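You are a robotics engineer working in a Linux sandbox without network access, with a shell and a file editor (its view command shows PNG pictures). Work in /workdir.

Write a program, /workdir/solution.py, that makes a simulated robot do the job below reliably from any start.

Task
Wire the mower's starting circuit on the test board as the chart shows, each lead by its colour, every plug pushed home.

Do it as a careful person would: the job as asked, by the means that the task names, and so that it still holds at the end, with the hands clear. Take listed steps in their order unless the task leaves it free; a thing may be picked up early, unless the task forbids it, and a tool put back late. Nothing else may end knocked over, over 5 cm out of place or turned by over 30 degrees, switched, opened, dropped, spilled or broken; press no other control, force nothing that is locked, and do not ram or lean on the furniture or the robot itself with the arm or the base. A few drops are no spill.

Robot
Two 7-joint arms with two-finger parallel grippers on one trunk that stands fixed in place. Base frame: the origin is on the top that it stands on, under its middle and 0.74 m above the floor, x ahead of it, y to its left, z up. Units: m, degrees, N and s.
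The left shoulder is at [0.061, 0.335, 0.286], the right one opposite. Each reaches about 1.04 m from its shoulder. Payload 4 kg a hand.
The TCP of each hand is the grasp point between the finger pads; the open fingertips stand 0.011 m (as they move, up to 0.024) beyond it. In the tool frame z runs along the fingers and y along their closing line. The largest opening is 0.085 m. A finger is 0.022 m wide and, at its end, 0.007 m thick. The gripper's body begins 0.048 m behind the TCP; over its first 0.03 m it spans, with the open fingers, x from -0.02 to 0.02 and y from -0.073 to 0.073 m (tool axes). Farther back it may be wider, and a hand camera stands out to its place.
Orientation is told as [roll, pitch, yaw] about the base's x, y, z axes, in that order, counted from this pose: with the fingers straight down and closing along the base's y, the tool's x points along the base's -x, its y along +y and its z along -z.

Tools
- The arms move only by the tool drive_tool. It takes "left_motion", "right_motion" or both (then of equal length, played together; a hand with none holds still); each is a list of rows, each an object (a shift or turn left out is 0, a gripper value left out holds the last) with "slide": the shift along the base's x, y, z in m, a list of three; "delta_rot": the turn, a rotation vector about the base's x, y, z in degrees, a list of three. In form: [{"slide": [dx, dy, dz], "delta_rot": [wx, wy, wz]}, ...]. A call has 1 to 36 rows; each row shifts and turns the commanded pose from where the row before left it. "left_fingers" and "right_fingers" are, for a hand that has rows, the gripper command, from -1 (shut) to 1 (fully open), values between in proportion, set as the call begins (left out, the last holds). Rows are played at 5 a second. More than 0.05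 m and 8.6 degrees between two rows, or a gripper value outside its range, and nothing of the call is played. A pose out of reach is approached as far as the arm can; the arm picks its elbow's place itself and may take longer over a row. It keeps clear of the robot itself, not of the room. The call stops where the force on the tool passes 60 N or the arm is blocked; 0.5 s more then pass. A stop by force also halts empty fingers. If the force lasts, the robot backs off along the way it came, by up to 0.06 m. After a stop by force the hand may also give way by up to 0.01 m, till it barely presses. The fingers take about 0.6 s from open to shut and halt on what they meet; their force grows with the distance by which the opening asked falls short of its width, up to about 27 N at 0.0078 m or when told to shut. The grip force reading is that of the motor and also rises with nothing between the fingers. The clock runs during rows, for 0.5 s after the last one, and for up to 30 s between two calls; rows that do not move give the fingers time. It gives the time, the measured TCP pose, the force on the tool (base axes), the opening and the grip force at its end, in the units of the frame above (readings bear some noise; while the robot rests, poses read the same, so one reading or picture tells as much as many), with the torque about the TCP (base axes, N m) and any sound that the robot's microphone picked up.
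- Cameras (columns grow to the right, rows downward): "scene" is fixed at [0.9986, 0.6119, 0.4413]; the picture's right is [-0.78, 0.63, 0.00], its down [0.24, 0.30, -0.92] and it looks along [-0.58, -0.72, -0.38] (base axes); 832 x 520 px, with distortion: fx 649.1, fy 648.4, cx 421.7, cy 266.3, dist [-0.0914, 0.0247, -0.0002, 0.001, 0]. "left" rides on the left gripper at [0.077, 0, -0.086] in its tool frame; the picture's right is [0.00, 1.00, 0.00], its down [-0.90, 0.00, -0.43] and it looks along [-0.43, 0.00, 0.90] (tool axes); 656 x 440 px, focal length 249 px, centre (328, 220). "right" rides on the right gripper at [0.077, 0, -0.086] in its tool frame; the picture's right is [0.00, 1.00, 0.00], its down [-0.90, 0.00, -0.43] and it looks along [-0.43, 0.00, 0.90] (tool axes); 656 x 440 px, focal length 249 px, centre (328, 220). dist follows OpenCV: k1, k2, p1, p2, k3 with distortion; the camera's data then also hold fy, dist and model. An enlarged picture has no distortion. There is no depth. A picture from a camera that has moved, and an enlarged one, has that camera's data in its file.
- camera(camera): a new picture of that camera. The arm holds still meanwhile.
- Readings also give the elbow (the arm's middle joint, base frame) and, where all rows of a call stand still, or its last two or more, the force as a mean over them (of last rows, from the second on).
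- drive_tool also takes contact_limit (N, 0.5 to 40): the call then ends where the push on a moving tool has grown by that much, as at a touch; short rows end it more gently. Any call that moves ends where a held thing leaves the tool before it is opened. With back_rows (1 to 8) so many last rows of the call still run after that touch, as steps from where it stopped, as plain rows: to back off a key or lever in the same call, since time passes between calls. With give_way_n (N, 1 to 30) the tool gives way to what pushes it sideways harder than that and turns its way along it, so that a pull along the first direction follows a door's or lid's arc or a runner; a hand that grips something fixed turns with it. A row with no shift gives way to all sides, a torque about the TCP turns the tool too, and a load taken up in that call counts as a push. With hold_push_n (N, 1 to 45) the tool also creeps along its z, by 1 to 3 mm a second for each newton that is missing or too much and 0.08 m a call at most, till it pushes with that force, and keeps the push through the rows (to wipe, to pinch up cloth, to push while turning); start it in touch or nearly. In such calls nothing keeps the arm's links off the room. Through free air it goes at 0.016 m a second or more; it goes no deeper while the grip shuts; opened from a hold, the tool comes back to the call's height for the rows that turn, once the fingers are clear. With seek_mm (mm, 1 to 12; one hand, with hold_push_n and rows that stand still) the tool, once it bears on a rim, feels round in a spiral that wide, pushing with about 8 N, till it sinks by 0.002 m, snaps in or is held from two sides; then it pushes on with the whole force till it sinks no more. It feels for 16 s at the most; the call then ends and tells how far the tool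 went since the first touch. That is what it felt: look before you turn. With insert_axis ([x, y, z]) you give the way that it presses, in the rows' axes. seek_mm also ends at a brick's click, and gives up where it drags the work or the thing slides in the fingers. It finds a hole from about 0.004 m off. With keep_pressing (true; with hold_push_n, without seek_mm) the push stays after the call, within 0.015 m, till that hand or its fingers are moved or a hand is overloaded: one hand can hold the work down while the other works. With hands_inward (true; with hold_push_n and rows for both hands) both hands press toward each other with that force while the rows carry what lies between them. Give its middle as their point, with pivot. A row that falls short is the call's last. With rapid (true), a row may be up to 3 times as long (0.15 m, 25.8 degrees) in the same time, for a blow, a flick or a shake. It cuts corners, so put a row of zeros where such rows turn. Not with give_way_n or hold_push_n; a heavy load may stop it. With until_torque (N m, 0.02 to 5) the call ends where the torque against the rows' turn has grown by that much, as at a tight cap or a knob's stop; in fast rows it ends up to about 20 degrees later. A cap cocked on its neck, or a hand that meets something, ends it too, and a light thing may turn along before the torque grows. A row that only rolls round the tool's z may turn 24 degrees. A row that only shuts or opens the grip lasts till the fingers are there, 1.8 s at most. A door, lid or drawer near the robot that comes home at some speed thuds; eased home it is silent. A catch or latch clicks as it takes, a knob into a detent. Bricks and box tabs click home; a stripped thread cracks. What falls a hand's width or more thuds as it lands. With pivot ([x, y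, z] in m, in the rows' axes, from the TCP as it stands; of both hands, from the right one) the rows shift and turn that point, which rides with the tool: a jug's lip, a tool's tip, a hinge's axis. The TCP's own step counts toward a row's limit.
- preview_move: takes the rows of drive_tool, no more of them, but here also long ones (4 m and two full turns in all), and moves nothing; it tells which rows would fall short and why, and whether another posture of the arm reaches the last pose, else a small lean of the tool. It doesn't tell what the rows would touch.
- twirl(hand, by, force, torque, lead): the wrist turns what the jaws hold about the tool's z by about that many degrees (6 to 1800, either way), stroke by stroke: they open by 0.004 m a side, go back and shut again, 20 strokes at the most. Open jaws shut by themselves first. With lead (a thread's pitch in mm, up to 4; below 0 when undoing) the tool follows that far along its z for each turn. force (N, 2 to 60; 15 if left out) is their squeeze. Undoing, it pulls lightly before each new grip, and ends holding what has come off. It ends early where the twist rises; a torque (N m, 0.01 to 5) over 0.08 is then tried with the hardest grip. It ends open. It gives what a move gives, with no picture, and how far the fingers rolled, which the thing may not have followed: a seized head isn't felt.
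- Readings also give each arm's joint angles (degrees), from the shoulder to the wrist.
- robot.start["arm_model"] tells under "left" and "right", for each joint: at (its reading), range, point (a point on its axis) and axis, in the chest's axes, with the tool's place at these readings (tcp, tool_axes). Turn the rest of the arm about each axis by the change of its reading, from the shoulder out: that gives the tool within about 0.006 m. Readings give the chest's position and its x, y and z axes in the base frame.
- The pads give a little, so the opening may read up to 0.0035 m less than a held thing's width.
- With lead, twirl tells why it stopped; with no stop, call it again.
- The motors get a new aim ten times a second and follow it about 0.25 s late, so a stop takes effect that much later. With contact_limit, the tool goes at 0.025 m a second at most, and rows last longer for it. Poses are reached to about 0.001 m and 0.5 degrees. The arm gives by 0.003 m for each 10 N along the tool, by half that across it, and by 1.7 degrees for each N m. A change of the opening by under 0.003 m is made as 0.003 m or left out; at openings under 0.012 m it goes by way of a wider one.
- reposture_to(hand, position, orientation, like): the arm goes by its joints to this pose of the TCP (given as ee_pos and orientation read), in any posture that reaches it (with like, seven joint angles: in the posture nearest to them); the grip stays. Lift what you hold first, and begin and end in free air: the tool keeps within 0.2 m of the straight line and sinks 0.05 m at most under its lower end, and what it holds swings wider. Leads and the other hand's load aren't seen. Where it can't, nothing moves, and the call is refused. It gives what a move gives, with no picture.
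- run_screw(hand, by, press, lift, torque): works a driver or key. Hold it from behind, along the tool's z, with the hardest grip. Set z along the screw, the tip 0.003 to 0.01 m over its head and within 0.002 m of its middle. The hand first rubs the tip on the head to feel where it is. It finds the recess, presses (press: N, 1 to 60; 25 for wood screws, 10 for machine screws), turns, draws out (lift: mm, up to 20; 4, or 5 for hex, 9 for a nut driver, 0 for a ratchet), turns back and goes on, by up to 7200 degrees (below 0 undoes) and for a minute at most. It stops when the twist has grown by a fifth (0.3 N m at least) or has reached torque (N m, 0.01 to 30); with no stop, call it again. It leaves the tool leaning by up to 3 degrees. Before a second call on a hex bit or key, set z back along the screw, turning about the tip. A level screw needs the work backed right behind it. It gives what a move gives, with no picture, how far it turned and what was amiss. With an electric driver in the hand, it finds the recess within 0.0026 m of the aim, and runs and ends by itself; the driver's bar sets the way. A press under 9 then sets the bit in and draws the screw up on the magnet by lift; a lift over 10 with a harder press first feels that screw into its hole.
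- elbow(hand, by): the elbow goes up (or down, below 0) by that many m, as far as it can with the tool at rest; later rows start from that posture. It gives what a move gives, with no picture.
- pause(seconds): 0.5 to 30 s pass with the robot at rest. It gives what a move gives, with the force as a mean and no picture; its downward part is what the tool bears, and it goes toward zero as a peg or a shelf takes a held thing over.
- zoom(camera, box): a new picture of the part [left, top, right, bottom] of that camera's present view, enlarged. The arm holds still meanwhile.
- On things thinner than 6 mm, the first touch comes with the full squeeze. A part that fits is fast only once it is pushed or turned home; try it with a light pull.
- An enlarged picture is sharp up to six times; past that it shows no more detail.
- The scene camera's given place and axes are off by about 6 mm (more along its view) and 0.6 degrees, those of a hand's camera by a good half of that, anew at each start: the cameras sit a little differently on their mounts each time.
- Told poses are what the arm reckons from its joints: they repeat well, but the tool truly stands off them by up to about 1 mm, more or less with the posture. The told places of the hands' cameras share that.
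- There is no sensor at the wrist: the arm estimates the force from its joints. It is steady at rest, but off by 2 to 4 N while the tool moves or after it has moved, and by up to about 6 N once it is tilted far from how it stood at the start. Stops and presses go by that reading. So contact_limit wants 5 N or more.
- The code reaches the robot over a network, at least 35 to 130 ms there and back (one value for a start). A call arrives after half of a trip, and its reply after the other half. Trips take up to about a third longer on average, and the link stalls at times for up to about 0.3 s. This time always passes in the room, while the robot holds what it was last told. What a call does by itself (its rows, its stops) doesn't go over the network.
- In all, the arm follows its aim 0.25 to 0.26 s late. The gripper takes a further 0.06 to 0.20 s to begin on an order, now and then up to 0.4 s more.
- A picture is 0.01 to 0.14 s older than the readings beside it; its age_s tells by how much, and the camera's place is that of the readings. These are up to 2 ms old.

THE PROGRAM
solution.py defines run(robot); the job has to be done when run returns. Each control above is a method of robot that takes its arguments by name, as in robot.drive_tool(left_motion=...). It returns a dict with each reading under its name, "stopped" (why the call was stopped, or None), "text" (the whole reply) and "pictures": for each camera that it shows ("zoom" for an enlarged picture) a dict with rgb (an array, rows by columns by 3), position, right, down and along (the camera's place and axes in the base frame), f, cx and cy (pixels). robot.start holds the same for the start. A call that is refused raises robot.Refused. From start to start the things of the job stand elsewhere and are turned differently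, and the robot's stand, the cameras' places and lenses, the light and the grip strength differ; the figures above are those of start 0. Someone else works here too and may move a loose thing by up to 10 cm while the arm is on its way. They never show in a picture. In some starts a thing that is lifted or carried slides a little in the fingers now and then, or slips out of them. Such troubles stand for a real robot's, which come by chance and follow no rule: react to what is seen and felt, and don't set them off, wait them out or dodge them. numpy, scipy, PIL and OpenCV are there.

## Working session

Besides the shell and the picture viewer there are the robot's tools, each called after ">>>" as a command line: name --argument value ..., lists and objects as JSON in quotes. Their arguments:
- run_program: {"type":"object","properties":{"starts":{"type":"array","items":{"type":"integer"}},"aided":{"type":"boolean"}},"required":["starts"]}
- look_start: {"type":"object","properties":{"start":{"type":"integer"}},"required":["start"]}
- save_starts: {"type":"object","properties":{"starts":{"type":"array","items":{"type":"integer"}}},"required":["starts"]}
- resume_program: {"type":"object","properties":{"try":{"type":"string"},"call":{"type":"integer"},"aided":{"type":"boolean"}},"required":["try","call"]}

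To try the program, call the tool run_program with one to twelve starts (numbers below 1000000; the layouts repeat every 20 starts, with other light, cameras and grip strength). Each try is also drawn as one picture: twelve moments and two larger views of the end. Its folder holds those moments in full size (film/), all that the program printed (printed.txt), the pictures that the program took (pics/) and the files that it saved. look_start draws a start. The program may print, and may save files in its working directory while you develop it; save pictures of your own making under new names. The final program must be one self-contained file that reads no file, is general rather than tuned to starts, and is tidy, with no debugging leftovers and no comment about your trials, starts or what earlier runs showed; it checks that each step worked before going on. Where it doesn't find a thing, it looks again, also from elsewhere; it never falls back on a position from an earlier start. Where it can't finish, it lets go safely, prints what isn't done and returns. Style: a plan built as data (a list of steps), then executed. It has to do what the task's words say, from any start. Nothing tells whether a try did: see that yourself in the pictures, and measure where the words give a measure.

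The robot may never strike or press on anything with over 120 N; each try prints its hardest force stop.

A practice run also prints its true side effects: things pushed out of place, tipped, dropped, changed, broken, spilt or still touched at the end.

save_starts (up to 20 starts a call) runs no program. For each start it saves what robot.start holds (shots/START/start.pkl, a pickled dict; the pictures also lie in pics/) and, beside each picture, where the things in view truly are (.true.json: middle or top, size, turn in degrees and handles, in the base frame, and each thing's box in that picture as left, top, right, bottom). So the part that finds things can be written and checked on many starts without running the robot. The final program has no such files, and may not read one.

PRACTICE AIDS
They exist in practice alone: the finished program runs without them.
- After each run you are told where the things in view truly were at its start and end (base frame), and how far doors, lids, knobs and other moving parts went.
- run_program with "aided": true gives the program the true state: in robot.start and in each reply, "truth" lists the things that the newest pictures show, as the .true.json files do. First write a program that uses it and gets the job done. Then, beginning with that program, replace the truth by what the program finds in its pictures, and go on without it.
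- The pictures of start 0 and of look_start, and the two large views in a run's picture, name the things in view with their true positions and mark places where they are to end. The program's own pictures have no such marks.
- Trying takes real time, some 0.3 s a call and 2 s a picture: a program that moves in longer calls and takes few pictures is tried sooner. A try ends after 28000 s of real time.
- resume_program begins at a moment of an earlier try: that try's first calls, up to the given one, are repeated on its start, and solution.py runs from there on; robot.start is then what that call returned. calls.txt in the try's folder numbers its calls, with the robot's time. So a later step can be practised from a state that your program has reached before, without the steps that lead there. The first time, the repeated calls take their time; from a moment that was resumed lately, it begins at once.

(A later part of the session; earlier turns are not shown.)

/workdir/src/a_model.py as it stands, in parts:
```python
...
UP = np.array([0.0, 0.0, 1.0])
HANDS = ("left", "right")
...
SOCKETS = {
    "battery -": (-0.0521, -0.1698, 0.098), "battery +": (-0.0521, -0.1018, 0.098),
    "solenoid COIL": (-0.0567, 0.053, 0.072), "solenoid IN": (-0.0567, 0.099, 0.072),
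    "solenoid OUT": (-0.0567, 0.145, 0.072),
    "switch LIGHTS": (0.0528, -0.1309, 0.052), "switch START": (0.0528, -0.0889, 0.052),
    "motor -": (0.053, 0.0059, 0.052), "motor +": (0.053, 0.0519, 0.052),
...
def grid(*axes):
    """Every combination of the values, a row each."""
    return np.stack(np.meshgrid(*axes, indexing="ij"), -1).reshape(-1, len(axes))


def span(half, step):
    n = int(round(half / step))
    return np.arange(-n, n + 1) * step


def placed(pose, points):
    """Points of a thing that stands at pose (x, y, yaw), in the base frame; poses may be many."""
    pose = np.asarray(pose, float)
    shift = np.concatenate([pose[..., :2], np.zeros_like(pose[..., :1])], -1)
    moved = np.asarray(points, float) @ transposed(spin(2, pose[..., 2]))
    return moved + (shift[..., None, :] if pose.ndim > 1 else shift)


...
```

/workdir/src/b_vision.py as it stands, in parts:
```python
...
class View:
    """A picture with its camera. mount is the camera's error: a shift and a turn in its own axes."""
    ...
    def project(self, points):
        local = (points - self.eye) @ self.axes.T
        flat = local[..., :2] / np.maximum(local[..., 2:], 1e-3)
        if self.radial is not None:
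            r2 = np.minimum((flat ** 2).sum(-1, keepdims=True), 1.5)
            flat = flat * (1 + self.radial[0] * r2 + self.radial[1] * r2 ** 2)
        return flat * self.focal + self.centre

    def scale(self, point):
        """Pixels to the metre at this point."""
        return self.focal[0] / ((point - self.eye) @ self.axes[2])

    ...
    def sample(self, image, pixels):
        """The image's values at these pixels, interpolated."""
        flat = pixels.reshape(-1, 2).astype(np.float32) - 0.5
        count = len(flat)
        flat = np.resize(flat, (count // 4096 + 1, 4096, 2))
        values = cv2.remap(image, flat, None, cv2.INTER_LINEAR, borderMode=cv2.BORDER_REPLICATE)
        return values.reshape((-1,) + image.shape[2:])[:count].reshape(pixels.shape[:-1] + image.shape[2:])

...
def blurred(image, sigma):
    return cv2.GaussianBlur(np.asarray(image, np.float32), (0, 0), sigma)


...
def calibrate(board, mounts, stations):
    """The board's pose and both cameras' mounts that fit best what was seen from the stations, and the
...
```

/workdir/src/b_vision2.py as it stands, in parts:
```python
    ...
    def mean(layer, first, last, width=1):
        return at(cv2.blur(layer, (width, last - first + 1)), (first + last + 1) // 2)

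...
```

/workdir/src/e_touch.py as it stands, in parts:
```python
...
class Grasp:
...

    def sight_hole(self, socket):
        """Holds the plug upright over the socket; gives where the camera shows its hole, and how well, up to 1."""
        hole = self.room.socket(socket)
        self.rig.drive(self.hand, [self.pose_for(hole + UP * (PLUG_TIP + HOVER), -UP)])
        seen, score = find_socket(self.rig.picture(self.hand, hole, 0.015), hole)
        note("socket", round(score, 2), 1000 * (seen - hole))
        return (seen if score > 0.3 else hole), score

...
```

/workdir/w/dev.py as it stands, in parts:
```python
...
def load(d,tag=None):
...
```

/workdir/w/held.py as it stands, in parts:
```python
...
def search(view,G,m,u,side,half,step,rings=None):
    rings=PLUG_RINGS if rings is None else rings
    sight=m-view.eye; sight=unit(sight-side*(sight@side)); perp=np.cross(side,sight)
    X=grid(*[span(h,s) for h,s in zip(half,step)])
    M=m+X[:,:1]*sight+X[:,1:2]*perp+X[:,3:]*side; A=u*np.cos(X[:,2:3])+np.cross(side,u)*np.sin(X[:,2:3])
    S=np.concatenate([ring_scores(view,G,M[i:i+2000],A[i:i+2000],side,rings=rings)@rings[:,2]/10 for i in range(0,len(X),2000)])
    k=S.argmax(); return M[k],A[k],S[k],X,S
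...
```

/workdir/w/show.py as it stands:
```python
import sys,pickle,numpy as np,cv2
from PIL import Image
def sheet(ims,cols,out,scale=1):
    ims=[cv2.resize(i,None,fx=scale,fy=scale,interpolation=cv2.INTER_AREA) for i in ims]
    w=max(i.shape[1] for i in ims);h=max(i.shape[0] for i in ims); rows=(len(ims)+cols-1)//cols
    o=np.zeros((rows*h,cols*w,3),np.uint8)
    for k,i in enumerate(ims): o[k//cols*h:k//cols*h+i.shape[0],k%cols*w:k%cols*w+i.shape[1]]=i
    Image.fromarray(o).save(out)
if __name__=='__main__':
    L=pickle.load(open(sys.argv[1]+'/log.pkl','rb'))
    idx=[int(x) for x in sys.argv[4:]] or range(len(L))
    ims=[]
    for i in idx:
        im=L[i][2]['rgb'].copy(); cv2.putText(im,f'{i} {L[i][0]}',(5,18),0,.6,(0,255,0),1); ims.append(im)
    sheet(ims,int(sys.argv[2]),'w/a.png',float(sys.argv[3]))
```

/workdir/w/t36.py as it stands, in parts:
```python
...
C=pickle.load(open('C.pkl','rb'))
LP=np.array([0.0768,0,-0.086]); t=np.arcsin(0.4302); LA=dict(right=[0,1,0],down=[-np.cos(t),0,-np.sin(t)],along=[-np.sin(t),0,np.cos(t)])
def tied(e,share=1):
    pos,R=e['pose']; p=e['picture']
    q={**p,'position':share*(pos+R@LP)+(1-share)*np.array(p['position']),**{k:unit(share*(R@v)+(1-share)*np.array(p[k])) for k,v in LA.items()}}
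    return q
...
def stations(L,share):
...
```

```bash
cd /workdir/w; sed -i 's/^if __name__==.__main__.:/import dev; dev.least_squares=least_squares\nif __name__=="__main__":/' t36.py; python3 t36.py
```

```text
201 [412.9 -99.1  -1.2] slack 0.24 0.35 | [412.9 -99.    0.5] slack 0.17 0.30 | [412.9 -99.    2.1] slack 0.17 0.40
204 [413.1 -99.1   0.9] slack 0.35 0.39 | [413.1 -99.1  -0.3] slack 0.24 0.29 | [413.2 -99.2  -1.5] slack 0.16 0.35
205 [ 213.  -499.     0.4] slack 0.41 0.54 | [ 213.1 -499.1   -0.3] slack 0.30 0.49 | [ 213.2 -499.1   -1. ] slack 0.20 0.50
206 [ 212.8 -499.2   -2.8] slack 0.12 0.24 | [ 212.8 -499.3   -0.8] slack 0.09 0.27 | [ 212.8 -499.3    1.2] slack 0.11 0.38
207 [ 213.2 -499.    -0.3] slack 0.17 0.27 | [ 213.1 -499.     0.6] slack 0.10 0.29 | [ 213.  -499.     1.5] slack 0.13 0.42
208 [ 212.6 -499.4    0.3] slack 0.30 0.39 | [ 212.8 -499.3    0.6] slack 0.16 0.24 | [ 213.  -499.1    0.8] slack 0.14 0.38
209 [ 213.1 -499.     7.1] slack 0.09 0.61 | [ 213.1 -499.1    4.9] slack 0.10 0.38 | [ 213.2 -499.2    2.9] slack 0.14 0.52
210 [ 212.6 -498.7   -2.5] slack 0.23 0.55 | [ 212.8 -498.7   -1.2] slack 0.14 0.49 | [ 212.9 -498.8    0.1] slack 0.17 0.53
212 [412.7   1.    5.9] slack 0.19 0.41 | [412.8   0.9   3.7] slack 0.19 0.36 | [412.9   0.9   1.6] slack 0.21 0.35
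214 [ 212.3 -499.6    5.2] slack 0.43 0.94 | [ 212.3 -499.6    4.1] slack 0.36 0.87 | [ 212.3 -499.7    2.9] slack 0.31 0.82
215 [ 213.  -399.1    0.5] slack 0.35 0.45 | [ 213.  -399.2    1.5] slack 0.21 0.36 | [ 212.9 -399.2    2.4] slack 0.15 0.35
217 [ 212.5 -449.2    0.5] slack 0.28 0.54 | [ 212.4 -449.2    0.9] slack 0.22 0.41 | [ 212.3 -449.3    1.3] slack 0.19 0.38
```

```bash
cd /workdir/w; cat > t37.py <<'E'
from t36 import *
from collections import defaultdict
FACE=(0.011,0.0015,0.0068,-0.0126,0.0216)
FINGER_MARK=np.array([0.011,0,0.015])
def find_fingers(views, opening):
    x,inner,outer,foot,tip=FACE
    edges=[(y,z,ny,0) for y,ny in ((inner,-1),(outer,1)) for z in np.linspace(-0.009,0.009,4)]
    edges+=[(y,z,0,nz) for z,nz in ((foot,-1),(tip,1)) for y in np.linspace(inner+0.001,outer-0.001,4)]
    edges=np.array(edges)+[opening/2,0,0,0]; edges=np.r_[edges,edges*[-1,1,-1,1]]
    points,normals=np.c_[np.full(len(edges),x),edges[:,:2]],np.c_[np.zeros(len(edges)),edges[:,2:]]
    shift=np.zeros(3)
    for reach,step in ((0.006,0.0002),(0.0003,0.00005)):
        shifts=shift+grid([0],span(reach,step),span(reach,step)); score=0
        for view in views:
            image=blurred(np.log(view.rgb+12),max(0.6,0.00015*view.scale(FINGER_MARK)))
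            a,b=(view.sample(image,view.project(points+shifts[:,None]+side*0.00025*normals)) for side in (-1,1))
            d=np.linalg.norm(a-b,axis=-1); score=score+(d/(d+0.3)).mean(1)/len(views)
        shift=shifts[score.argmax()]
    return shift,score.max()
def toolview(e,mount):
    return View({**e['picture'],'position':LP,**{k:np.array(v,float) for k,v in LA.items()}},mount)
if __name__=='__main__':
    F=pickle.load(open('F.pkl','rb')); D=defaultdict(list); M={}
    for e in F: e['picture']['rgb']=cv2.imdecode(e['picture']['rgb'],1); D[e['run'],e['hand']].append(e)
    A=[]
    for k,L in C.items():
        board,mounts,S=stations(L,1); b,m,miss=calibrate(board,mounts,S)
        for h in HANDS:
            R=np.array([np.r_[1000*r[0][1:],r[1]] for r in [find_fingers([toolview(e,m[h])],e['opening']) for e in D[k[-3:],h]]])
            print(k[-3:],h,np.median(R,0).round(2),R.std(0).round(2)); A.append(np.median(R,0))
    print(np.median(A,0),np.std(A,0))
E
python3 t37.py
```

```text
201 left [ 0.05 -0.15  0.66] [0.02 0.11 0.03]
201 right [0.05 0.   0.68] [0.02 0.13 0.04]
204 left [0.15 0.2  0.62] [0.03 0.03 0.03]
204 right [ 0.05 -0.2   0.65] [0.04 0.08 0.04]
205 left [ 0.   -0.8   0.55] [0.03 0.18 0.07]
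205 right [-0.05 -0.75  0.67] [0.03 0.06 0.05]
206 left [ 0.15 -0.1   0.65] [0.03 0.05 0.02]
206 right [ 0.   -0.05  0.63] [0.02 0.08 0.08]
207 left [-0.1  -0.55  0.53] [0.03 0.18 0.03]
207 right [ 0.1  -0.35  0.6 ] [0.02 0.12 0.05]
208 left [ 0.1  -0.45  0.61] [0.03 0.09 0.03]
208 right [-0.05  0.05  0.63] [0.04 0.05 0.03]
209 left [-0.1  -0.48  0.62] [0.05 0.09 0.03]
209 right [0.05 0.45 0.61] [0.02 0.1  0.08]
210 left [ 0.   -0.38  0.62] [0.02 0.07 0.04]
210 right [ 0.4  -0.38  0.63] [0.02 0.07 0.04]
212 left [-0.25 -0.1   0.64] [0.04 0.08 0.03]
212 right [0.35 0.3  0.64] [0.02 0.13 0.04]
214 left [0.   0.28 0.6 ] [0.04 0.04 0.04]
214 right [-0.4   1.1   0.58] [0.03 0.1  0.07]
215 left [0.15 0.1  0.63] [0.02 0.03 0.04]
215 right [ 0.08 -0.48  0.59] [0.02 0.12 0.04]
217 left [0.05 0.32 0.6 ] [0.02 0.04 0.04]
217 right [0.6  0.3  0.65] [0.03 0.03 0.05]
[ 0.05  -0.1    0.625] [0.1955 0.4228 0.0351]
```

```bash
cd /workdir/w; cat > t38.py <<'E'
import re,glob
for d in sorted(glob.glob('/workdir/runs/017*')):
    N=open(d+'/notes.txt').read().splitlines()
    idx=[i for i,l in enumerate(N) if '] move ' in l]+[len(N)]
    for a,b in zip(idx,idx[1:]):
        B=N[a:b]; T='\n'.join(B)
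        if ' peck ' not in T: continue
        k=[float(x) for x in re.findall(r'kept (-?[\d.]+)',T)]; s=[float(x) for x in re.findall(r'slid (-?[\d.]+)',T)]
        wide=any(y>x+0.04 for x,y in zip(k,s))
        st=re.search(r'\[([^t\]]*)\]',B[0]).group(1).split(',')
        pecks=re.findall(r'depth (-?[\d.]+)',T); sh=re.findall(r'shoulder (\d+) tilt (-?\d+) ([\d.]+) [\d.]+ h ([\d.]+)',T)
        tr=re.findall(r'TROUBLE (.*)',T); se=re.findall(r'SEATED (.*)',T)
        if not wide: print(d[-3:],B[0].split()[0][1:],int(float(st[5])),int(float(st[6])),'pk',len(pecks),pecks[-1][:4],'p15',[x[:4] for x in re.findall(r'push 15 ([\d.]+)',T)],[(f,p[3:],h[:4]) for f,t,p,h in sh],'noneck' if 'no neck' in T else '',se[0].replace('.','') if se else '',tr[0][:40] if tr and not se else '')
E
python3 t38.py
```

```text
201 578 30 180 pk 1 4.98 p15 ['10.4'] [('34', '067', '27.8')]  battery + [ 0 -0  0] 
201 618 41 0 pk 1 5.24 p15 ['7.53'] [('34', '115', '10.9'), ('40', '056', '27.4')]  solenoid IN [-0  0  0] 
201 924 23 180 pk 1 4.22 p15 ['13.5'] [('34', '059', '28.0')]  solenoid OUT [-0  0  0] 
201 1099 15 180 pk 1 4.84 p15 ['13.9'] [('34', '059', '27.9')]  battery - [ 0 -0  0] 
201 1496 41 0 pk 2 6.50 p15 ['9.34'] [('34', '056', '34.5'), ('40', '064', '34.8')]   its plug in battery - is proud
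204 79 30 180 pk 2 6.41 p15 ['13.3'] [('34', '056', '27.8')]  solenoid COIL [-0  0  0] 
204 222 15 180 pk 1 4.71 p15 ['16.1'] [('34', '063', '28.3')]  switch START [ 0 -1  0] 
204 370 23 180 pk 1 5.78 p15 ['11.2'] [('34', '076', '27.7')]  battery + [-0 -0  0] 
204 408 48 0 pk 2 4.78 p15 ['14.3'] [('34', '059', '27.6')]  solenoid IN [-0  0  0] 
205 99 23 180 pk 1 4.12 p15 ['9.92'] [('34', '076', '32.2'), ('40', '076', '31.5')]   its plug in solenoid COIL is proud
205 189 23 180 pk 1 5.10 p15 ['11.1'] [('34', '036', '27.9')]  switch START [ 0 -0  0] 
205 256 41 0 pk 1 5.05 p15 ['12.1'] [('34', '065', '26.4')]  solenoid COIL [-0  0  0] 
205 304 30 180 pk 1 4.85 p15 ['15.1'] [('34', '056', '27.5')]  battery + [ 0 -0  0] 
205 366 30 180 pk 1 4.73 p15 ['11.4'] [('34', '056', '27.5')]  solenoid IN [-0  0  0] 
205 406 15 180 pk 1 4.53 p15 ['15.0'] [('34', '056', '27.5')]  solenoid OUT [-0  0  0] 
205 860 30 180 pk 3 6.17 p15 ['19.9'] [('34', '053', '26.3')]  battery - [ 0 -0  0] 
205 1057 48 0 pk 1 5.89 p15 ['13.3'] [('34', '032', '34.6'), ('40', '029', '32.1')]   its plug in battery - is proud
206 620 30 180 pk 1 5.29 p15 ['14.9'] [('34', '058', '33.5'), ('40', '029', '34.0')]   its plug in battery + is proud
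206 736 41 0 pk 1 6.72 p15 ['10.2'] [('34', '072', '28.7')]  solenoid IN [-0  0  0] 
206 1274 15 180 pk 1 5.99 p15 ['10.5'] [('34', '076', '32.1'), ('40', '072', '33.0')]   its plug in solenoid OUT is proud
206 1370 15 180 pk 1 4.47 p15 ['10.6'] [('34', '072', '33.5'), ('40', '072', '32.9')]   its plug in solenoid OUT is proud
206 1460 41 0 pk 2 4.45 p15 ['14.2'] [('34', '058', '33.2'), ('40', '029', '31.4')]   its plug in solenoid OUT is proud
206 1547 23 180 pk 2 6.82 p15 ['8.68', '9.15'] [] noneck  its plug in solenoid OUT is gone
207 78 23 180 pk 1 6.23 p15 ['16.4'] [('34', '056', '28.2')]  solenoid COIL [-1  0  0] 
207 144 15 180 pk 1 5.05 p15 ['14.4'] [('34', '056', '28.0')]  switch START [ 0 -0  0] 
207 187 30 180 pk 1 6.55 p15 ['18.0'] [('34', '056', '29.7')]  battery + [-0 -0  0] 
207 522 23 180 pk 1 5.19 p15 ['15.7'] [('34', '048', '31.9'), ('40', '06', '27.3')]  solenoid OUT [-1  0  0] 
208 74 15 180 pk 1 5.47 p15 ['15.3'] [('34', '059', '33.4'), ('40', '059', '33.3')]   its plug in solenoid COIL is proud
208 224 30 180 pk 1 4.73 p15 ['8.70'] [('34', '073', '28.9')]  switch START [1 0 1] 
208 381 23 180 pk 1 5.67 p15 ['15.1'] [('34', '055', '33.5'), ('40', '055', '32.8')]   its plug in battery + is proud
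208 468 41 0 pk 1 5.51 p15 ['14.8'] [('34', '055', '33.1'), ('40', '055', '33.2')]   its plug in solenoid IN is proud
208 623 37 180 pk 1 6.94 p15 ['18.5'] [('34', '055', '33.8'), ('40', '024', '33.5')]   its plug in battery + is proud
208 707 23 180 pk 1 5.94 p15 ['13.7'] [('34', '064', '31.8'), ('40', '024', '33.9')]   its plug in battery + is proud
208 796 15 180 pk 1 5.69 p15 ['15.3'] [('34', '059', '33.5'), ('40', '055', '33.1')]   its plug in battery + is proud
208 936 15 180 pk 1 4.73 p15 ['15.1'] [('34', '055', '33.5'), ('40', '059', '32.7')]   its plug in solenoid OUT is proud
208 1064 23 180 pk 7 6.84 p15 ['3.16', '4.83', '6.06', '7.20', '7.06', '7.60', '12.6'] [('34', '117', '29.7')]  solenoid OUT [-1 -1  7] 
209 454 30 180 pk 1 4.71 p15 ['14.3'] [('34', '061', '32.6'), ('40', '056', '32.6')]   its plug in switch START is proud
209 600 30 180 pk 1 6.77 p15 ['13.8'] [('34', '077', '28.4')]  battery + [-1  0  0] 
209 638 30 180 pk 1 6.91 p15 ['14.2'] [('34', '061', '33.8'), ('40', '061', '33.0')]   its plug in solenoid IN is proud
209 788 41 0 pk 1 4.80 p15 ['15.0'] [('34', '024', '36.3'), ('40', '024', '6.78')]   its plug in battery + is proud
209 995 30 180 pk 1 5.50 p15 ['16.4'] [('34', '056', '33.7'), ('40', '056', '31.5')]   its plug in solenoid OUT is proud
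209 1258 15 180 pk 1 4.77 p15 ['9.39'] [('34', '077', '28.8')]  solenoid OUT [1 0 0] 
209 1441 41 0 pk 1 6.81 p15 ['14.2'] [('34', '056', '33.7'), ('40', '056', '32.2')]   its plug in motor - is proud
210 101 23 180 pk 1 7.07 p15 ['9.09'] [('34', '076', '28.4')]  solenoid COIL [ 0 -0  0] 
210 174 15 180 pk 1 3.30 p15 ['12.8'] [('34', '059', '28.3')]  switch START [ 1 -0  0] 
210 213 30 180 pk 1 5.45 p15 ['9.50'] [('34', '076', '28.3')]  battery + [ 1 -1  0] 
210 956 23 180 pk 3 6.45 p15 ['3.15', '18.3'] [('34', '064', '28.0')]  battery - [ 1 -1  0] 
212 209 41 0 pk 1 5.25 p15 ['8.71'] [('34', '116', '26.4')]  solenoid COIL [0 0 0] 
212 259 23 180 pk 1 5.61 p15 ['14.9'] [('34', '06', '33.8'), ('40', '06', '30.2')]  switch START [-0 -0  0] 
212 303 23 180 pk 1 5.35 p15 ['14.7'] [('34', '056', '33.3'), ('40', '052', '34.9')]   its plug in battery + is proud
212 507 37 180 pk 1 4.95 p15 ['10.2'] [('34', '072', '28.9')]  battery + [-0  0  0] 
212 664 15 180 pk 1 5.41 p15 ['8.99'] [('34', '076', '29.1')]  motor + [ 1 -0  0] 
214 577 30 180 pk 1 6.42 p15 ['14.2'] [('34', '056', '27.4')]  battery + [0 1 0] 
214 731 23 180 pk 1 6.31 p15 ['11.0'] [('34', '071', '26.6')]  solenoid IN [1 1 0] 
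214 777 41 0 pk 2 4.72 p15 ['7.62'] [('34', '071', '27.1')]  battery + [0 1 0] 
214 1130 48 0 pk 1 5.93 p15 ['9.16'] [('34', '071', '27.7')]  motor + [1 0 0] 
214 1697 48 0 pk 1 6.79 p15 ['12.1'] [('34', '06', '27.8')]  motor - [1 0 0] 
215 208 23 180 pk 1 6.49 p15 ['16.9'] [('34', '06', '32.9'), ('40', '06', '32.9')]   its plug in solenoid COIL is proud
215 310 41 0 pk 6 4.85 p15 ['8.75'] [('34', '072', '27.8')]  solenoid COIL [-0  0  0] 
215 450 30 180 pk 1 5.13 p15 ['12.8'] [('34', '072', '33.6'), ('40', '072', '33.2')]   its plug in switch START is proud
215 541 30 180 pk 1 6.14 p15 ['19.6'] [('34', '057', '33'), ('40', '024', '33.2')]   its plug in battery + is proud
215 812 30 180 pk 1 5.45 p15 ['15.0'] [('34', '072', '28.2')]  battery + [ 0 -0  0] 
217 91 15 180 pk 1 5.32 p15 ['15.0'] [('34', '061', '33.1'), ('40', '061', '28.6')]  solenoid COIL [0 0 0] 
217 173 15 180 pk 1 5.46 p15 ['9.36'] [('34', '082', '29.3')]  switch START [1 0 0] 
217 218 30 180 pk 1 4.42 p15 ['11.2'] [('34', '065', '31.2'), ('40', '054', '27.8')]  battery + [1 0 0] 
217 272 30 180 pk 1 4.80 p15 ['7.86'] [('34', '075', '28.6')]  solenoid IN [0 0 0] 
217 310 15 180 pk 1 4.74 p15 ['14.1'] [('34', '065', '32.6'), ('40', '061', '29.1')]  solenoid OUT [0 0 0] 
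217 650 30 180 pk 9 5.60 p15 ['12.2'] [('34', '061', '32.8'), ('40', '061', '28.5')]  battery - [0 0 0] 
217 721 30 180 pk 1 5.48 p15 ['11.1'] [('34', '075', '29.1')]  motor - [0 0 0] 
```

```bash
cd /workdir/w; cat > t39.py <<'E'
from dev import *
import re
T={}
for d in sorted(glob.glob('/workdir/runs/017*')):
    L=[]
    with open(d+'/log.pkl','rb') as f:
        while True:
            try: e=pickle.load(f)
            except EOFError: break
            L.append((e['call'],e['tag'],e['board'],[t for t in e['truth'] or [] if 'plug' in t['name']]))
    T[d[-3:]]=L
pickle.dump(T,open('T.pkl','wb'))
E
python3 t39.py; cat > t40.py <<'E'
from dev import *
import re
T=pickle.load(open('T.pkl','rb'))
for d in sorted(glob.glob('/workdir/runs/017*')):
    N=open(d+'/notes.txt').read().splitlines(); M={int(l.split()[0]):l for l in open(d+'/moves.txt')}
    for i,l in enumerate(N):
        m=re.search(r'\[(\d+) .*TROUBLE its plug in (.*) is proud',l)
        if not m: continue
        c,name=int(m.group(1)),m.group(2); tr=None
        for call,tag,board,P in T[d[-3:]]:
            if call>c:
                h=placed(board,SOCKETS[name])+UP*0.011; Q=[(np.round((np.array(t['centre'])-h)*1000).tolist(),t.get('tilt')) for t in P if np.linalg.norm(t['centre']-h)<0.03]
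                if Q: tr=(call,Q[0]); break
        sh=[x for x in N[max(0,i-6):i] if 'shoulder' in x]
        F=[re.search(r'F(\[.*?\]) op (\S+) (\S+)',M[int(x[1:].split()[0])]).groups() for x in sh]
        after=[x.split('] ')[1][:60] for x in N[i+1:i+12] if 'shoulder' in x][:2]
        print(d[-3:],c,name,tr,[f[0]+f[1] for f in F],[a.split(' h ')[1][:12] for a in after])
E
python3 t40.py
```

```text
201 1537 battery - (1550, ([0.0, -0.0, 0.0], 1)) ['[5.7, 2.1, 0.9]0.0039', '[2.5, 0.7, 2.0]0.0059'] ['25.42 snap']
205 140 solenoid COIL (280, ([-1.0, -2.0, 27.0], 1)) ['[1.8, 3.8, 2.0]0.0076', '[1.3, 8.8, 34.4]0.0076'] ['33.49 None', '33.42 None']
205 1094 battery - (1114, ([0.0, -1.0, 1.0], 7)) ['[-0.6, 0.1, 2.8]0.0032', '[-1.7, 2.1, 8.3]0.0032'] ['32.39 None', '30.61 None']
206 657 battery + None ['[-0.8, 1.6, -1.0]0.0058', '[-0.1, 0.6, 2.9]0.0029'] ['33.51 None', '32.61 None']
206 1313 solenoid OUT (1393, ([-1.0, 0.0, 27.0], 1)) ['[2.1, 4.3, 3.9]0.0076', '[2.2, 5.2, 4.0]0.0072'] ['33.53 None', '32.75 None']
206 1414 solenoid OUT (1481, ([1.0, 1.0, 28.0], 3)) ['[3.3, 3.3, 3.2]0.0072', '[2.0, 3.4, 3.6]0.0072'] ['33.77 None', '31.6 None']
206 1506 solenoid OUT (1579, ([6.0, 3.0, 24.0], 6)) ['[-0.1, 5.4, 5.5]0.005', '[-0.8, 6.6, 42.3]0.0036'] ['33.13 None', '34.12 None']
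207 385 solenoid OUT (429, ([-1.0, 0.0, 26.0], 1)) ['[-4.0, 10.1, 27.0]0.0116', '[-2.7, 4.7, 9.8]0.0064'] []
207 447 solenoid OUT (543, ([0.0, 0.0, 26.0], 2)) ['[-3.3, 3.6, 1.1]0.0072', '[-2.3, 3.7, 0.8]0.0072'] ['33.08 None', '17.46 None']
208 113 solenoid COIL None ['[0.9, 1.7, 0.0]0.0059', '[1.4, 1.2, 0.6]0.0059'] ['33.22 None', '32.92 None']
208 419 battery + (644, ([0.0, 0.0, 29.0], 1)) ['[2.8, 2.6, 5.6]0.0055', '[3.3, 1.0, 2.1]0.0055'] ['34.54 None', '34.19 None']
208 502 solenoid IN (530, ([-1.0, -3.0, 0.0], 0)) ['[-0.9, 1.6, 2.2]0.0055', '[-2.9, -4.0, 3.4]0.0024'] ['31.7 None', '31.13 None']
208 665 battery + (729, ([0.0, 1.0, 28.0], 1)) ['[-0.8, 0.5, 1.8]0.0055', '[-1.1, 1.4, 8.1]0.0024'] ['33.71 None', '35.32 None']
208 752 battery + (818, ([1.0, 0.0, 26.0], 1)) ['[2.4, 1.2, 3.9]0.0064', '[3.9, 2.2, 7.3]0.0024'] ['33.03 None', '32.08 None']
208 837 battery + (842, ([0.0, 0.0, 0.0], 0)) ['[-1.8, 1.7, 4.5]0.0059', '[-0.6, 2.7, 1.9]0.0055'] []
208 886 solenoid OUT (959, ([1.0, -1.0, 27.0], 1)) ['[-8.5, 24.5, 19.8]0.002', '[0.4, 1.7, 5.1]0.0216'] []
208 976 solenoid OUT (1088, ([1.0, -1.0, 29.0], 2)) ['[-1.2, 1.4, 4.6]0.0055', '[-1.2, 1.0, 3.9]0.0059'] ['33.42 None', '33.85 None']
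208 1313 solenoid OUT (1331, ([0.0, 0.0, 0.0], 1)) ['[-0.6, 1.2, 3.2]0.0117', '[-1.6, 0.8, 5.8]0.0073'] ['28.2 snap']
209 490 switch START None ['[3.4, 0.7, 0.0]0.0061', '[2.8, 1.2, -0.6]0.0056'] ['34.61 None', '33.09 None']
209 674 solenoid IN (691, ([6.0, 2.0, 0.0], 4)) ['[1.6, -1.0, -1.3]0.0056', '[3.8, -0.2, 1.2]0.0061'] ['31.78 None']
209 824 battery + (835, ([6.0, -13.0, 0.0], 60)) ['[-1.7, -6.2, 5.5]0.0029', '[-1.8, 1.4, 18.6]0.0024'] []
209 1036 solenoid OUT (1053, ([-11.0, -9.0, 2.0], 26)) ['[2.5, 0.5, 2.8]0.0056', '[1.3, 2.7, 39.2]0.0061'] ['33.47 None']
209 1477 motor - (1585, ([2.0, 5.0, 21.0], 14)) ['[1.3, -1.7, -1.4]0.0056', '[0.6, -0.1, 0.4]0.0056'] ['35 None', '34.68 None']
212 340 battery + (528, ([1.0, -1.0, 27.0], 1)) ['[1.2, 1.0, -0.3]0.0056', '[0.2, 1.3, 1.3]0.0024'] ['34.5 None', '31.4 None']
212 834 solenoid OUT (971, ([-13.0, 2.0, -5.0], 90)) ['[-2.0, -8.5, 25.3]0.0116', '[-0.4, -4.8, 0.7]0.0064'] ['32.72 None', '33.34 None']
215 247 solenoid COIL (266, ([-0.0, 0.0, 0.0], 1)) ['[-3.8, -0.5, 0.8]0.006', '[-4.4, 1.0, 1.0]0.006'] ['33.62 None', '30.35 None']
215 489 switch START (495, ([0.0, -0.0, 5.0], 0)) ['[-4.7, 1.6, 1.4]0.0072', '[-7.2, 12.8, 31.9]0.0072'] []
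215 576 battery + (666, ([8.0, -4.0, -5.0], 90)) ['[0.0, 0.6, 3.8]0.0051', '[-0.9, 0.5, 7.3]0.0024'] ['33.12 None', '31.62 None']
```

```bash
cd /workdir/runs; f(){ awk -v a=$2 -v b=$3 '$1>=a && $1<=b' 017_start$1/moves.txt | sed 's/ q\[[^]]*\]//; s/drive //' | cut -c1-260; echo; }; f 215 234 245; f 208 489 500; f 207 108 113
```

```text
234 t431.2 left [0.1712, -0.3308, 0.1085] [0.6, 67.8, 45.3] F[-6.2, -4.7, 1.9] op 0.0117 37.0   {"left joints allow a turn about the tool's z of": [30.0, -310.0]}
235 t435.5 left [0.1711, -0.3311, 0.0981] [0.4, 67.7, 45.0] F[-5.8, -5.4, -4.0] op 0.0117 36.4  stopped in row 18 (left hand): the force on the tool changed by as much as was asked; the commanded pose now lies on the row's line, as far along as the tool got {"
236 t437.2 left [0.1712, -0.3311, 0.098] [0.3, 67.8, 44.8] F[-4.7, -1.8, -0.4] op 0.0225 0.1   {"left joints allow a turn about the tool's z of": [30.0, -310.0]}
237 t439.6 left [0.1684, -0.3338, 0.1286] [0.1, 67.3, 45.2] F[-5.5, -1.8, -1.8] op 0.0225 0.1   {"left joints allow a turn about the tool's z of": [40.0, -310.0]}
238 t440.4 left [0.1669, -0.3343, 0.125] [1.3, 67.3, 45.7] F[-5.0, -3.5, -0.2] op 0.0225 0.0   {"left joints allow a turn about the tool's z of": [40.0, -310.0]}
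239 t441.9 left [0.167, -0.3343, 0.1249] [1.3, 67.3, 45.8] F[-4.9, -3.7, -0.2] op 0.006 34.9   {"left joints allow a turn about the tool's z of": [40.0, -310.0]}
240 t447.9 left [0.1676, -0.336, 0.1238] [-0.8, 69.1, 43.4] F[-3.8, -0.5, 0.8] op 0.006 35.0  stopped in row 27 (left hand): the force on the tool changed by as much as was asked; the commanded pose now lies on the row's line, as far along as the tool got {"le
241 t449.3 left [0.1679, -0.337, 0.1239] [-0.8, 69.1, 43.4] F[-4.5, -2.8, -0.9] op 0.0219 0.0   {"left joints allow a turn about the tool's z of": [30.0, -310.0]}
242 t450.3 left [0.1658, -0.3346, 0.1245] [-0.2, 67.7, 44.5] F[-3.7, -3.0, -0.4] op 0.0219 0.1   {"left joints allow a turn about the tool's z of": [40.0, -310.0]}
243 t451.0 left [0.1667, -0.3354, 0.1244] [1.1, 67.7, 45.7] F[-4.4, -2.7, -0.1] op 0.0219 0.0   {"left joints allow a turn about the tool's z of": [40.0, -310.0]}
244 t452.4 left [0.1665, -0.3354, 0.1242] [1.2, 67.7, 45.8] F[-5.3, -2.3, -0.2] op 0.006 34.6   {"left joints allow a turn about the tool's z of": [40.0, -310.0]}
245 t459.6 left [0.1671, -0.3374, 0.1235] [-1.9, 70.1, 42.4] F[-4.4, 1.0, 1.0] op 0.006 35.2  stopped in row 33 (left hand): the force on the tool changed by as much as was asked; the commanded pose now lies on the row's line, as far along as the tool got {"le

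490 t911.0 right [0.1498, -0.422, 0.1196] [1.1, -51.7, 74.1] F[-2.3, 0.3, 0.0] op 0.0117 41.4   {"right joints allow a turn about the tool's z of": [250.0, -320.0]}
491 t914.2 right [0.15, -0.4217, 0.1105] [1.1, -52.0, 74.1] F[-1.4, -0.4, 6.4] op 0.0117 41.5   {"right joints allow a turn about the tool's z of": [250.0, -310.0]}
492 t917.9 right [0.1502, -0.421, 0.1012] [0.7, -52.0, 74.3] F[1.9, 1.9, 1.8] op 0.0117 42.3  stopped in row 15 (right hand): the force on the tool changed by as much as was asked; the commanded pose now lies on the row's line, as far along as the tool got {"r
493 t919.3 right [0.1497, -0.4224, 0.1014] [0.7, -52.0, 74.3] F[-0.4, 0.0, -0.1] op 0.0224 0.0   {"right joints allow a turn about the tool's z of": [250.0, -310.0]}
494 t921.9 right [0.1537, -0.4093, 0.1288] [0.7, -52.0, 74.3] F[-1.1, 0.2, 1.4] op 0.0224 0.1   {"right joints allow a turn about the tool's z of": [240.0, -320.0]}
495 t923.5 right [0.1538, -0.4093, 0.1288] [1.2, -51.6, 73.9] F[-0.8, -0.1, 1.5] op 0.0055 39.6   {"right joints allow a turn about the tool's z of": [240.0, -320.0]}
496 t926.8 right [0.1536, -0.4085, 0.1285] [1.0, -52.2, 74.0] F[-0.9, 1.6, 2.2] op 0.0055 39.8  stopped in row 14 (right hand): the force on the tool changed by as much as was asked; the commanded pose now lies on the row's line, as far along as the tool got {
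497 t928.2 right [0.1532, -0.4099, 0.1285] [0.4, -51.9, 74.5] F[-1.2, 0.8, 0.8] op 0.022 0.1   {"right joints allow a turn about the tool's z of": [240.0, -320.0]}
498 t929.3 right [0.1537, -0.4087, 0.129] [1.3, -51.9, 74.1] F[-1.4, 1.3, 1.3] op 0.022 0.1   {"right joints allow a turn about the tool's z of": [240.0, -320.0]}
499 t930.7 right [0.1537, -0.4087, 0.1289] [1.3, -51.9, 74.1] F[-1.4, 1.3, 1.5] op 0.0055 39.6   {"right joints allow a turn about the tool's z of": [240.0, -320.0]}
500 t934.4 right [0.153, -0.4098, 0.1286] [1.1, -52.5, 74.2] F[-2.9, -4.0, 3.4] op 0.0024 37.0  stopped in row 15 (right hand): the force on the tool changed by as much as was asked; the commanded pose now lies on the row's line, as far along as the tool got {

108 t214.9 right [0.1703, -0.4498, 0.1189] [-0.3, 70.2, -14.8] F[-3.4, -0.4, 1.3] op 0.022 0.1   {"right joints allow a turn about the tool's z of": [360.0, -50.0]}
109 t219.0 right [0.2345, -0.4671, 0.203] [-0.3, 70.1, -14.8] F[-2.0, -0.2, 1.4] op 0.022 0.0   {"right joints allow a turn about the tool's z of": [360.0, -30.0]}
111 t222.1 repos right [0.3243, -0.3019, 0.223] [-10.6, 38.0, -13.1] F[-0.6, 0.0, 0.2] op 0.022 0.1 [ 0. -0.  1.  0. -0. -0.  0.]  
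112 t224.1 repos right [0.3014, -0.0893, 0.2804] [-0.1, 10.0, -0.1] F[0.2, 0.4, -0.1] op 0.022 0.1 [ 0. -0.  0. -0. -0.  0.  0.]  
```

```bash
cd /workdir/w; cat > t41.py <<'E'
from dev import *
import re
ims=[]
for run,c in [('205',140),('206',1313),('206',1414),('207',385),('207',447),('215',489),('208',1100),('212',834)]:
    L=[]
    with open(f'/workdir/runs/017_start{run}/log.pkl','rb') as f:
        while True:
            e=pickle.load(f)
            if e['call']>c: break
            if 'sight_hole' in e['tag']: L.append(e)
    e=L[-1]; im=cv2.imdecode(e['picture']['rgb'],1).astype(np.float32); im=(255*(im/im.max())**0.7).astype(np.uint8); cv2.putText(im,f"{run} {e['call']}",(5,20),0,.7,(0,255,0),2); ims.append(im)
sheet(ims,4,'a.png',0.7)
n=h=0
for d in sorted(glob.glob('/workdir/runs/017*')):
    N=open(d+'/notes.txt').read().splitlines()
    idx=[i for i,l in enumerate(N) if '] move ' in l]+[len(N)]
    for a,b in zip(idx,idx[1:]):
        T='\n'.join(N[a:b])
        if 'SEATED' in T: n+=1; h+='snap' in T; print('' if 'snap' in T else (d[-3:],N[a][:8],re.findall('SEATED.*',T)),end='')
print(n,h)
E
python3 t41.py; cat ../runs/017*/moves.txt | grep -o "'heard': [^}]*" | sed "s/, \"[lr].*//" | sort | uniq -c | sort -rn | head
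```

```text
('208', '[1064 t2', ['SEATED solenoid OUT [-1. -1.  7.]'])56 55
     21 'heard': 'pop'
      9 'heard': 'snap', 'stopped in row 16 (right hand)': "the force on the tool changed by as much as was asked; the commanded pose now lies on the row's line, as far along as the tool got"
      8 'heard': 'snap', 'stopped in row 21 (right hand)': "the force on the tool changed by as much as was asked; the commanded pose now lies on the row's line, as far along as the tool got"
      5 'heard': 'snap', 'stopped in row 22 (right hand)': "the force on the tool changed by as much as was asked; the commanded pose now lies on the row's line, as far along as the tool got"
      5 'heard': 'snap', 'stopped in row 18 (right hand)': "the force on the tool changed by as much as was asked; the commanded pose now lies on the row's line, as far along as the tool got"
      5 'heard': 'snap'
      5 'heard': 'pop', 'stops so far': '1, the hardest at 60 N'
      4 'heard': 'snap', 'stopped in row 19 (right hand)': "the force on the tool changed by as much as was asked; the commanded pose now lies on the row's line, as far along as the tool got"
      4 'heard': 'snap', 'stopped in row 17 (right hand)': "the force on the tool changed by as much as was asked; the commanded pose now lies on the row's line, as far along as the tool got"
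      3 'heard': 'snap', 'stopped in row 20 (right hand)': "the force on the tool changed by as much as was asked; the commanded pose now lies on the row's line, as far along as the tool got"
```

View /workdir/w/a.png

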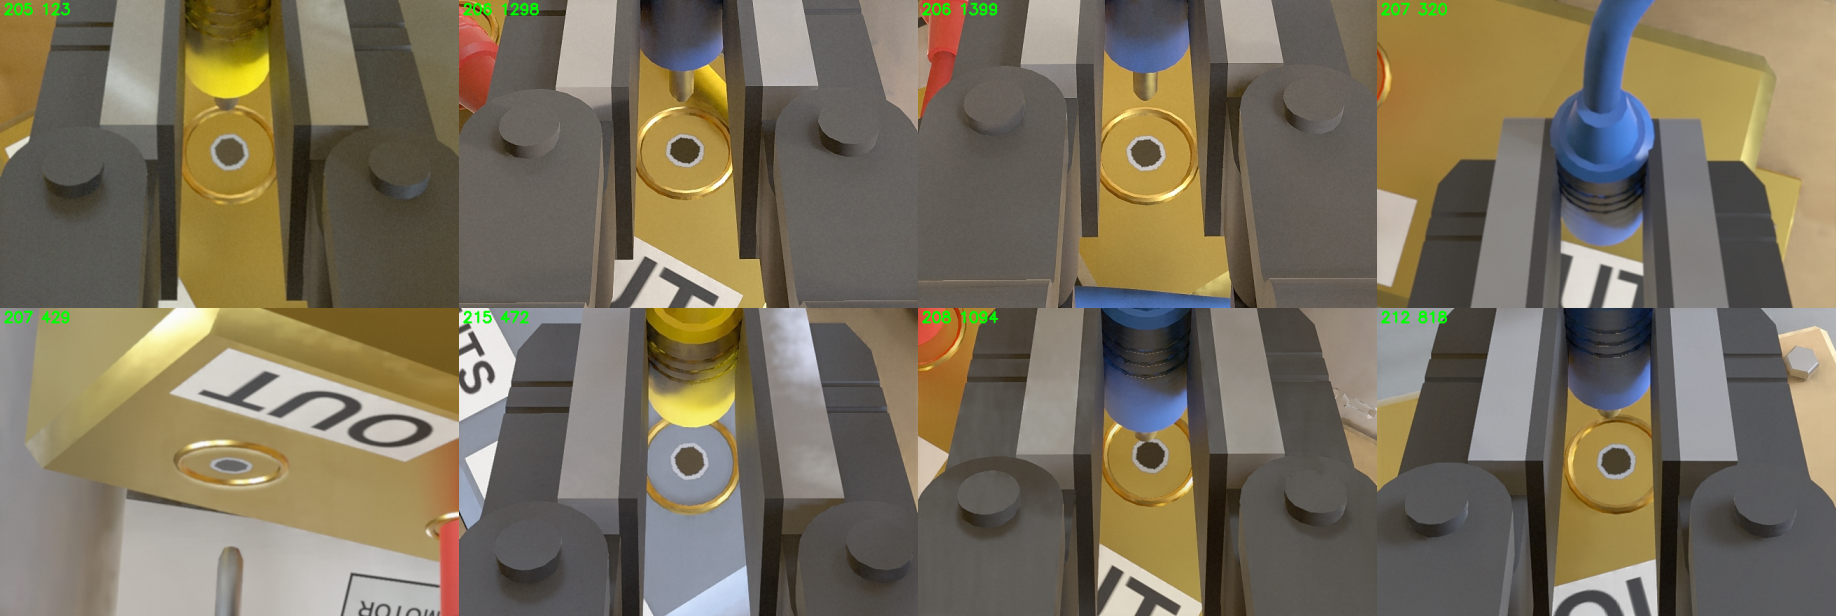

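```bash
cd /workdir/runs; f(){ awk -v a=$2 -v b=$3 '$1>=a && $1<=b' 017_start$1/moves.txt | sed -E 's/ q\[[^]]*\]//; s/drive (left|right)//; s/\((left|right) hand\).*got \{/{/; s/"(left|right) joints allow[^]]*\]//; s/.stopped in row.*//' | cut -c1-200; grep -E "push 15|shoulder" 017_start$1/notes.txt | awk -v a=$2 -v b=$3 '{c=substr($1,2)+0} c>=a && c<=b+25'; echo; }; f 205 126 138; f 206 1301 1311; f 215 476 487; f 207 433 445
```

```text
126 t254.7  [0.169, -0.4258, 0.1083] [0.0, 68.1, 59.9] F[2.3, 1.2, 2.9] op 0.012 30.3   {}
127 t259.3  [0.1681, -0.4275, 0.1021] [-0.2, 69.1, 59.6] F[0.3, -2.4, 0.6] op 0.012 30.0 
128 t260.7  [0.1688, -0.4258, 0.1018] [0.2, 68.1, 60.5] F[0.4, -0.9, 0.3] op 0.0223 0.0   {}
129 t262.9  [0.1644, -0.4324, 0.1246] [-0.4, 69.1, 59.1] F[3.1, -2.4, -1.0] op 0.0223 0.0   {}
130 t263.6  [0.164, -0.4321, 0.1237] [-0.5, 69.1, 59.5] F[2.3, -1.4, 0.7] op 0.0223 0.0   {}
131 t265.0  [0.1649, -0.4315, 0.1238] [-0.5, 69.1, 59.5] F[1.2, -1.0, -1.8] op 0.0076 30.0   {}
132 t272.3  [0.1655, -0.4335, 0.1223] [-2.5, 71.6, 57.1] F[1.8, 3.8, 2.0] op 0.0076 29.6 
133 t274.1  [0.1655, -0.4333, 0.1223] [-2.3, 71.6, 57.3] F[1.9, -1.1, -0.1] op 0.0223 0.1   {}
134 t275.4  [0.1629, -0.4344, 0.1243] [-0.4, 69.0, 59.5] F[2.2, -0.7, -1.4] op 0.0223 0.0   {}
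135 t276.1  [0.1647, -0.4329, 0.1239] [-0.4, 69.0, 59.6] F[1.0, -2.1, -1.1] op 0.0223 0.2   {}
136 t276.9  [0.1639, -0.4324, 0.1241] [-0.5, 69.0, 59.0] F[0.5, -2.0, 0.2] op 0.0223 0.0   {}
137 t278.5  [0.1639, -0.4324, 0.1238] [-0.1, 69.5, 59.3] F[2.5, -1.8, 0.7] op 0.0076 30.2   {}
138 t286.1  [0.1635, -0.4365, 0.1214] [-3.8, 72.0, 55.4] F[1.3, 8.8, 34.4] op 0.0076 29.3   {}
[127 t259] push 15 9.92 0.012 None
[132 t272] shoulder 34 tilt 21 0.0076 0.0076 h 32.29 None
[138 t286] shoulder 40 tilt 21 0.0076 0.0076 h 31.54 None
[150 t324] shoulder 34 tilt 45 0.0072 0.0072 h 33.49 None
[155 t336] shoulder 40 tilt 45 0.0072 0.0072 h 33.42 None

1301 t2157.8  [0.1781, -0.3423, 0.0985] [2.0, 78.9, 31.9] F[2.4, 1.5, 3.2] op 0.0115 33.1 
1302 t2159.1  [0.179, -0.3417, 0.0984] [2.1, 78.4, 32.0] F[2.1, 1.3, 2.1] op 0.0223 0.0   {}
1303 t2161.3  [0.173, -0.3447, 0.1206] [1.8, 78.9, 31.7] F[2.5, 2.2, 3.2] op 0.0223 0.0   {}
1304 t2162.0  [0.1737, -0.3457, 0.1207] [1.6, 78.9, 31.5] F[2.5, 1.8, 3.1] op 0.0223 0.1   {}
1305 t2162.8  [0.1731, -0.3447, 0.1212] [4.6, 78.9, 34.4] F[2.7, 1.6, 2.6] op 0.0223 0.0   {}
1306 t2164.3  [0.1731, -0.3447, 0.1214] [4.6, 78.9, 34.5] F[2.4, 2.1, 3.3] op 0.0076 33.0   {}
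1307 t2171.0  [0.1728, -0.3465, 0.1186] [-0.7, 81.3, 28.6] F[2.1, 4.3, 3.9] op 0.0076 32.9 
1308 t2172.3  [0.1736, -0.3473, 0.1181] [-0.7, 81.3, 28.6] F[2.1, 1.0, 1.8] op 0.022 0.1   {}
1309 t2173.5  [0.1723, -0.3461, 0.1209] [1.0, 78.7, 31.3] F[2.1, 1.8, 2.6] op 0.0223 0.1   {}
1310 t2175.1  [0.1722, -0.346, 0.1207] [1.2, 78.7, 31.4] F[2.1, 2.3, 2.5] op 0.0072 32.4   {}
1311 t2182.3  [0.1729, -0.3467, 0.1195] [-4.4, 81.3, 25.0] F[2.2, 5.2, 4.0] op 0.0072 33.2 
[1301 t2158] push 15 10.56 0.0115 None
[1307 t2171] shoulder 34 tilt 11 0.0076 0.0076 h 32.1 None
[1311 t2182] shoulder 40 tilt 11 0.0072 0.0072 h 33.01 None
[1322 t2217] shoulder 34 tilt 45 0.0076 0.0072 h 33.53 None
[1328 t2229] shoulder 40 tilt 45 0.0076 0.0072 h 32.75 None

476 t883.0  [0.2783, -0.4677, 0.0902] [0.1, 61.5, 59.9] F[-5.6, -2.5, 2.3] op 0.012 36.7   {}
477 t888.2  [0.2782, -0.4682, 0.0823] [-0.1, 61.9, 59.6] F[-4.6, -5.1, 0.7] op 0.012 37.1 
478 t889.6  [0.279, -0.4664, 0.0823] [0.6, 61.3, 60.1] F[-5.6, -2.7, -2.4] op 0.0225 0.0   {}
479 t891.9  [0.273, -0.4757, 0.1063] [0.0, 61.9, 60.1] F[-4.3, -2.3, -1.8] op 0.0225 0.0   {}
480 t893.7  [0.2733, -0.4756, 0.1066] [-0.1, 61.9, 60.1] F[-4.1, -2.3, -1.4] op 0.0072 36.6   {}
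481 t901.3  [0.2739, -0.4771, 0.1061] [-1.8, 63.7, 57.7] F[-4.7, 1.6, 1.4] op 0.0072 36.5 
482 t903.1  [0.2738, -0.4769, 0.1061] [-2.1, 63.8, 57.6] F[-3.9, -2.4, -0.6] op 0.0219 0.1   {}
483 t904.0  [0.2734, -0.4779, 0.1062] [-0.1, 62.1, 59.3] F[-4.1, -2.6, -0.9] op 0.0219 0.0   {}
484 t904.9  [0.2723, -0.4758, 0.1061] [-0.4, 61.6, 59.7] F[-4.3, -2.5, -1.6] op 0.0219 0.0   {}
485 t905.7  [0.2733, -0.4768, 0.1061] [-0.1, 62.1, 59.4] F[-4.3, -1.6, -0.4] op 0.0219 0.1   {}
486 t907.2  [0.2733, -0.4769, 0.1063] [-0.2, 62.1, 59.4] F[-4.2, -1.8, -0.1] op 0.0072 36.4   {}
487 t914.8  [0.2734, -0.4799, 0.1056] [-1.7, 64.2, 57.3] F[-7.2, 12.8, 31.9] op 0.0072 36.0   {}
[477 t888] push 15 12.87 0.012 None
[481 t901] shoulder 34 tilt 28 0.0072 0.0072 h 33.61 None
[487 t915] shoulder 40 tilt 28 0.0072 0.0072 h 33.26 None

433 t785.8  [0.1755, -0.345, 0.1072] [-4.5, -49.8, -146.6] F[-1.1, -0.7, 2.3] op 0.012 28.9 
434 t787.2  [0.175, -0.3439, 0.107] [-4.8, -49.4, -146.3] F[-1.0, 1.5, 0.5] op 0.0216 0.0   {}
435 t789.4  [0.164, -0.3504, 0.1297] [-5.0, -49.8, -146.1] F[-1.3, 2.0, 2.2] op 0.0216 0.0   {}
436 t790.2  [0.166, -0.3495, 0.1287] [-4.2, -50.0, -147.2] F[-3.5, 1.2, 1.3] op 0.0216 0.0   {}
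437 t791.0  [0.1651, -0.3508, 0.1293] [-4.2, -49.9, -146.7] F[-3.6, 1.4, 0.2] op 0.0216 0.0   {}
438 t792.5  [0.1651, -0.3508, 0.1297] [-5.0, -49.9, -146.1] F[-3.1, 1.4, 1.1] op 0.0072 28.6   {}
439 t799.1  [0.1657, -0.3515, 0.1287] [-4.2, -50.3, -146.6] F[-3.3, 3.6, 1.1] op 0.0072 28.3 
440 t800.5  [0.1652, -0.3506, 0.1282] [-4.8, -49.8, -146.1] F[-2.7, 0.4, -0.4] op 0.022 0.0   {}
441 t801.5  [0.164, -0.3511, 0.1298] [-4.1, -49.9, -147.2] F[-3.6, 2.0, -1.8] op 0.022 0.0   {}
442 t802.3  [0.1652, -0.3505, 0.1287] [-4.9, -49.8, -146.0] F[-4.4, 2.5, -1.8] op 0.022 0.1   {}
443 t803.1  [0.164, -0.3511, 0.1299] [-4.0, -49.4, -147.2] F[-2.7, 1.8, -1.9] op 0.022 0.1   {}
444 t804.7  [0.1641, -0.3512, 0.129] [-4.3, -49.5, -146.9] F[-2.2, 2.1, -1.5] op 0.0072 28.7   {}
445 t812.5  [0.1633, -0.3529, 0.1272] [-3.1, -51.0, -148.3] F[-2.3, 3.7, 0.8] op 0.0072 27.8 
[433 t786] push 15 9.583 0.012 None
[439 t799] shoulder 34 tilt 40 0.0072 0.0072 h 32.95 None
[445 t812] shoulder 40 tilt 40 0.0072 0.0072 h 31.57 None
[456 t840] shoulder 34 tilt 60 0.0044 0.0032 h 33.08 None
[462 t855] shoulder 40 tilt 60 0.004 0.0044 h 17.46 None
```

```bash
cd /workdir; sed -n 130,133p runs/017_start205/calls.txt | cut -c1-200; sed -n 480,481p runs/017_start215/calls.txt | cut -c1-200; grep -E "^13[01] " runs/017_start205/moves.txt | cut -c1-60
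cat > solution.py <<'E'
import numpy as np
def run(robot):
    h='right' if abs(robot.start['right_opening']-0.0076)<0.001 else 'left'
    def go(rows,**k):
        r=robot.drive_tool(**{h+'_motion':rows},**k)
        print(np.round(np.array(r[h+'_ee_pos'])*1000,1).tolist(),r[h+'_orientation'],r[h+'_ft_force'],r[h+'_ft_torque'],r[h+'_opening'],r.get('heard') or '',(r['stopped'] or '')[:30]); return r
    r=go([{}]*3); F0=np.array(r[h+'_ft_force'])
    for i in range(14):
        F=np.array(r[h+'_ft_force'])-F0
        r=go([{'slide':[0,0,-0.001]}]*2+[{}]*3)
        if r.get('heard') or r[h+'_ft_force'][2]>36: break
    print('lateral')
    for i in range(6):
        if r.get('heard'): break
        F=np.array(r[h+'_ft_force'])-F0
        r=go([{'slide':[0.00015*F[0],0.00015*F[1],0]}]*2+[{}]*3)
E
```

```text
130 263.6 s drive_tool
131 265.0 s drive_tool
132 272.3 s drive_tool
133 274.1 s drive_tool
480 901.3 s drive_tool
481 903.1 s drive_tool
130 t263.6 drive left [0.164, -0.4321, 0.1237] [-0.5, 69.1, 
131 t265.0 drive left [0.1649, -0.4315, 0.1238] [-0.5, 69.1,
```

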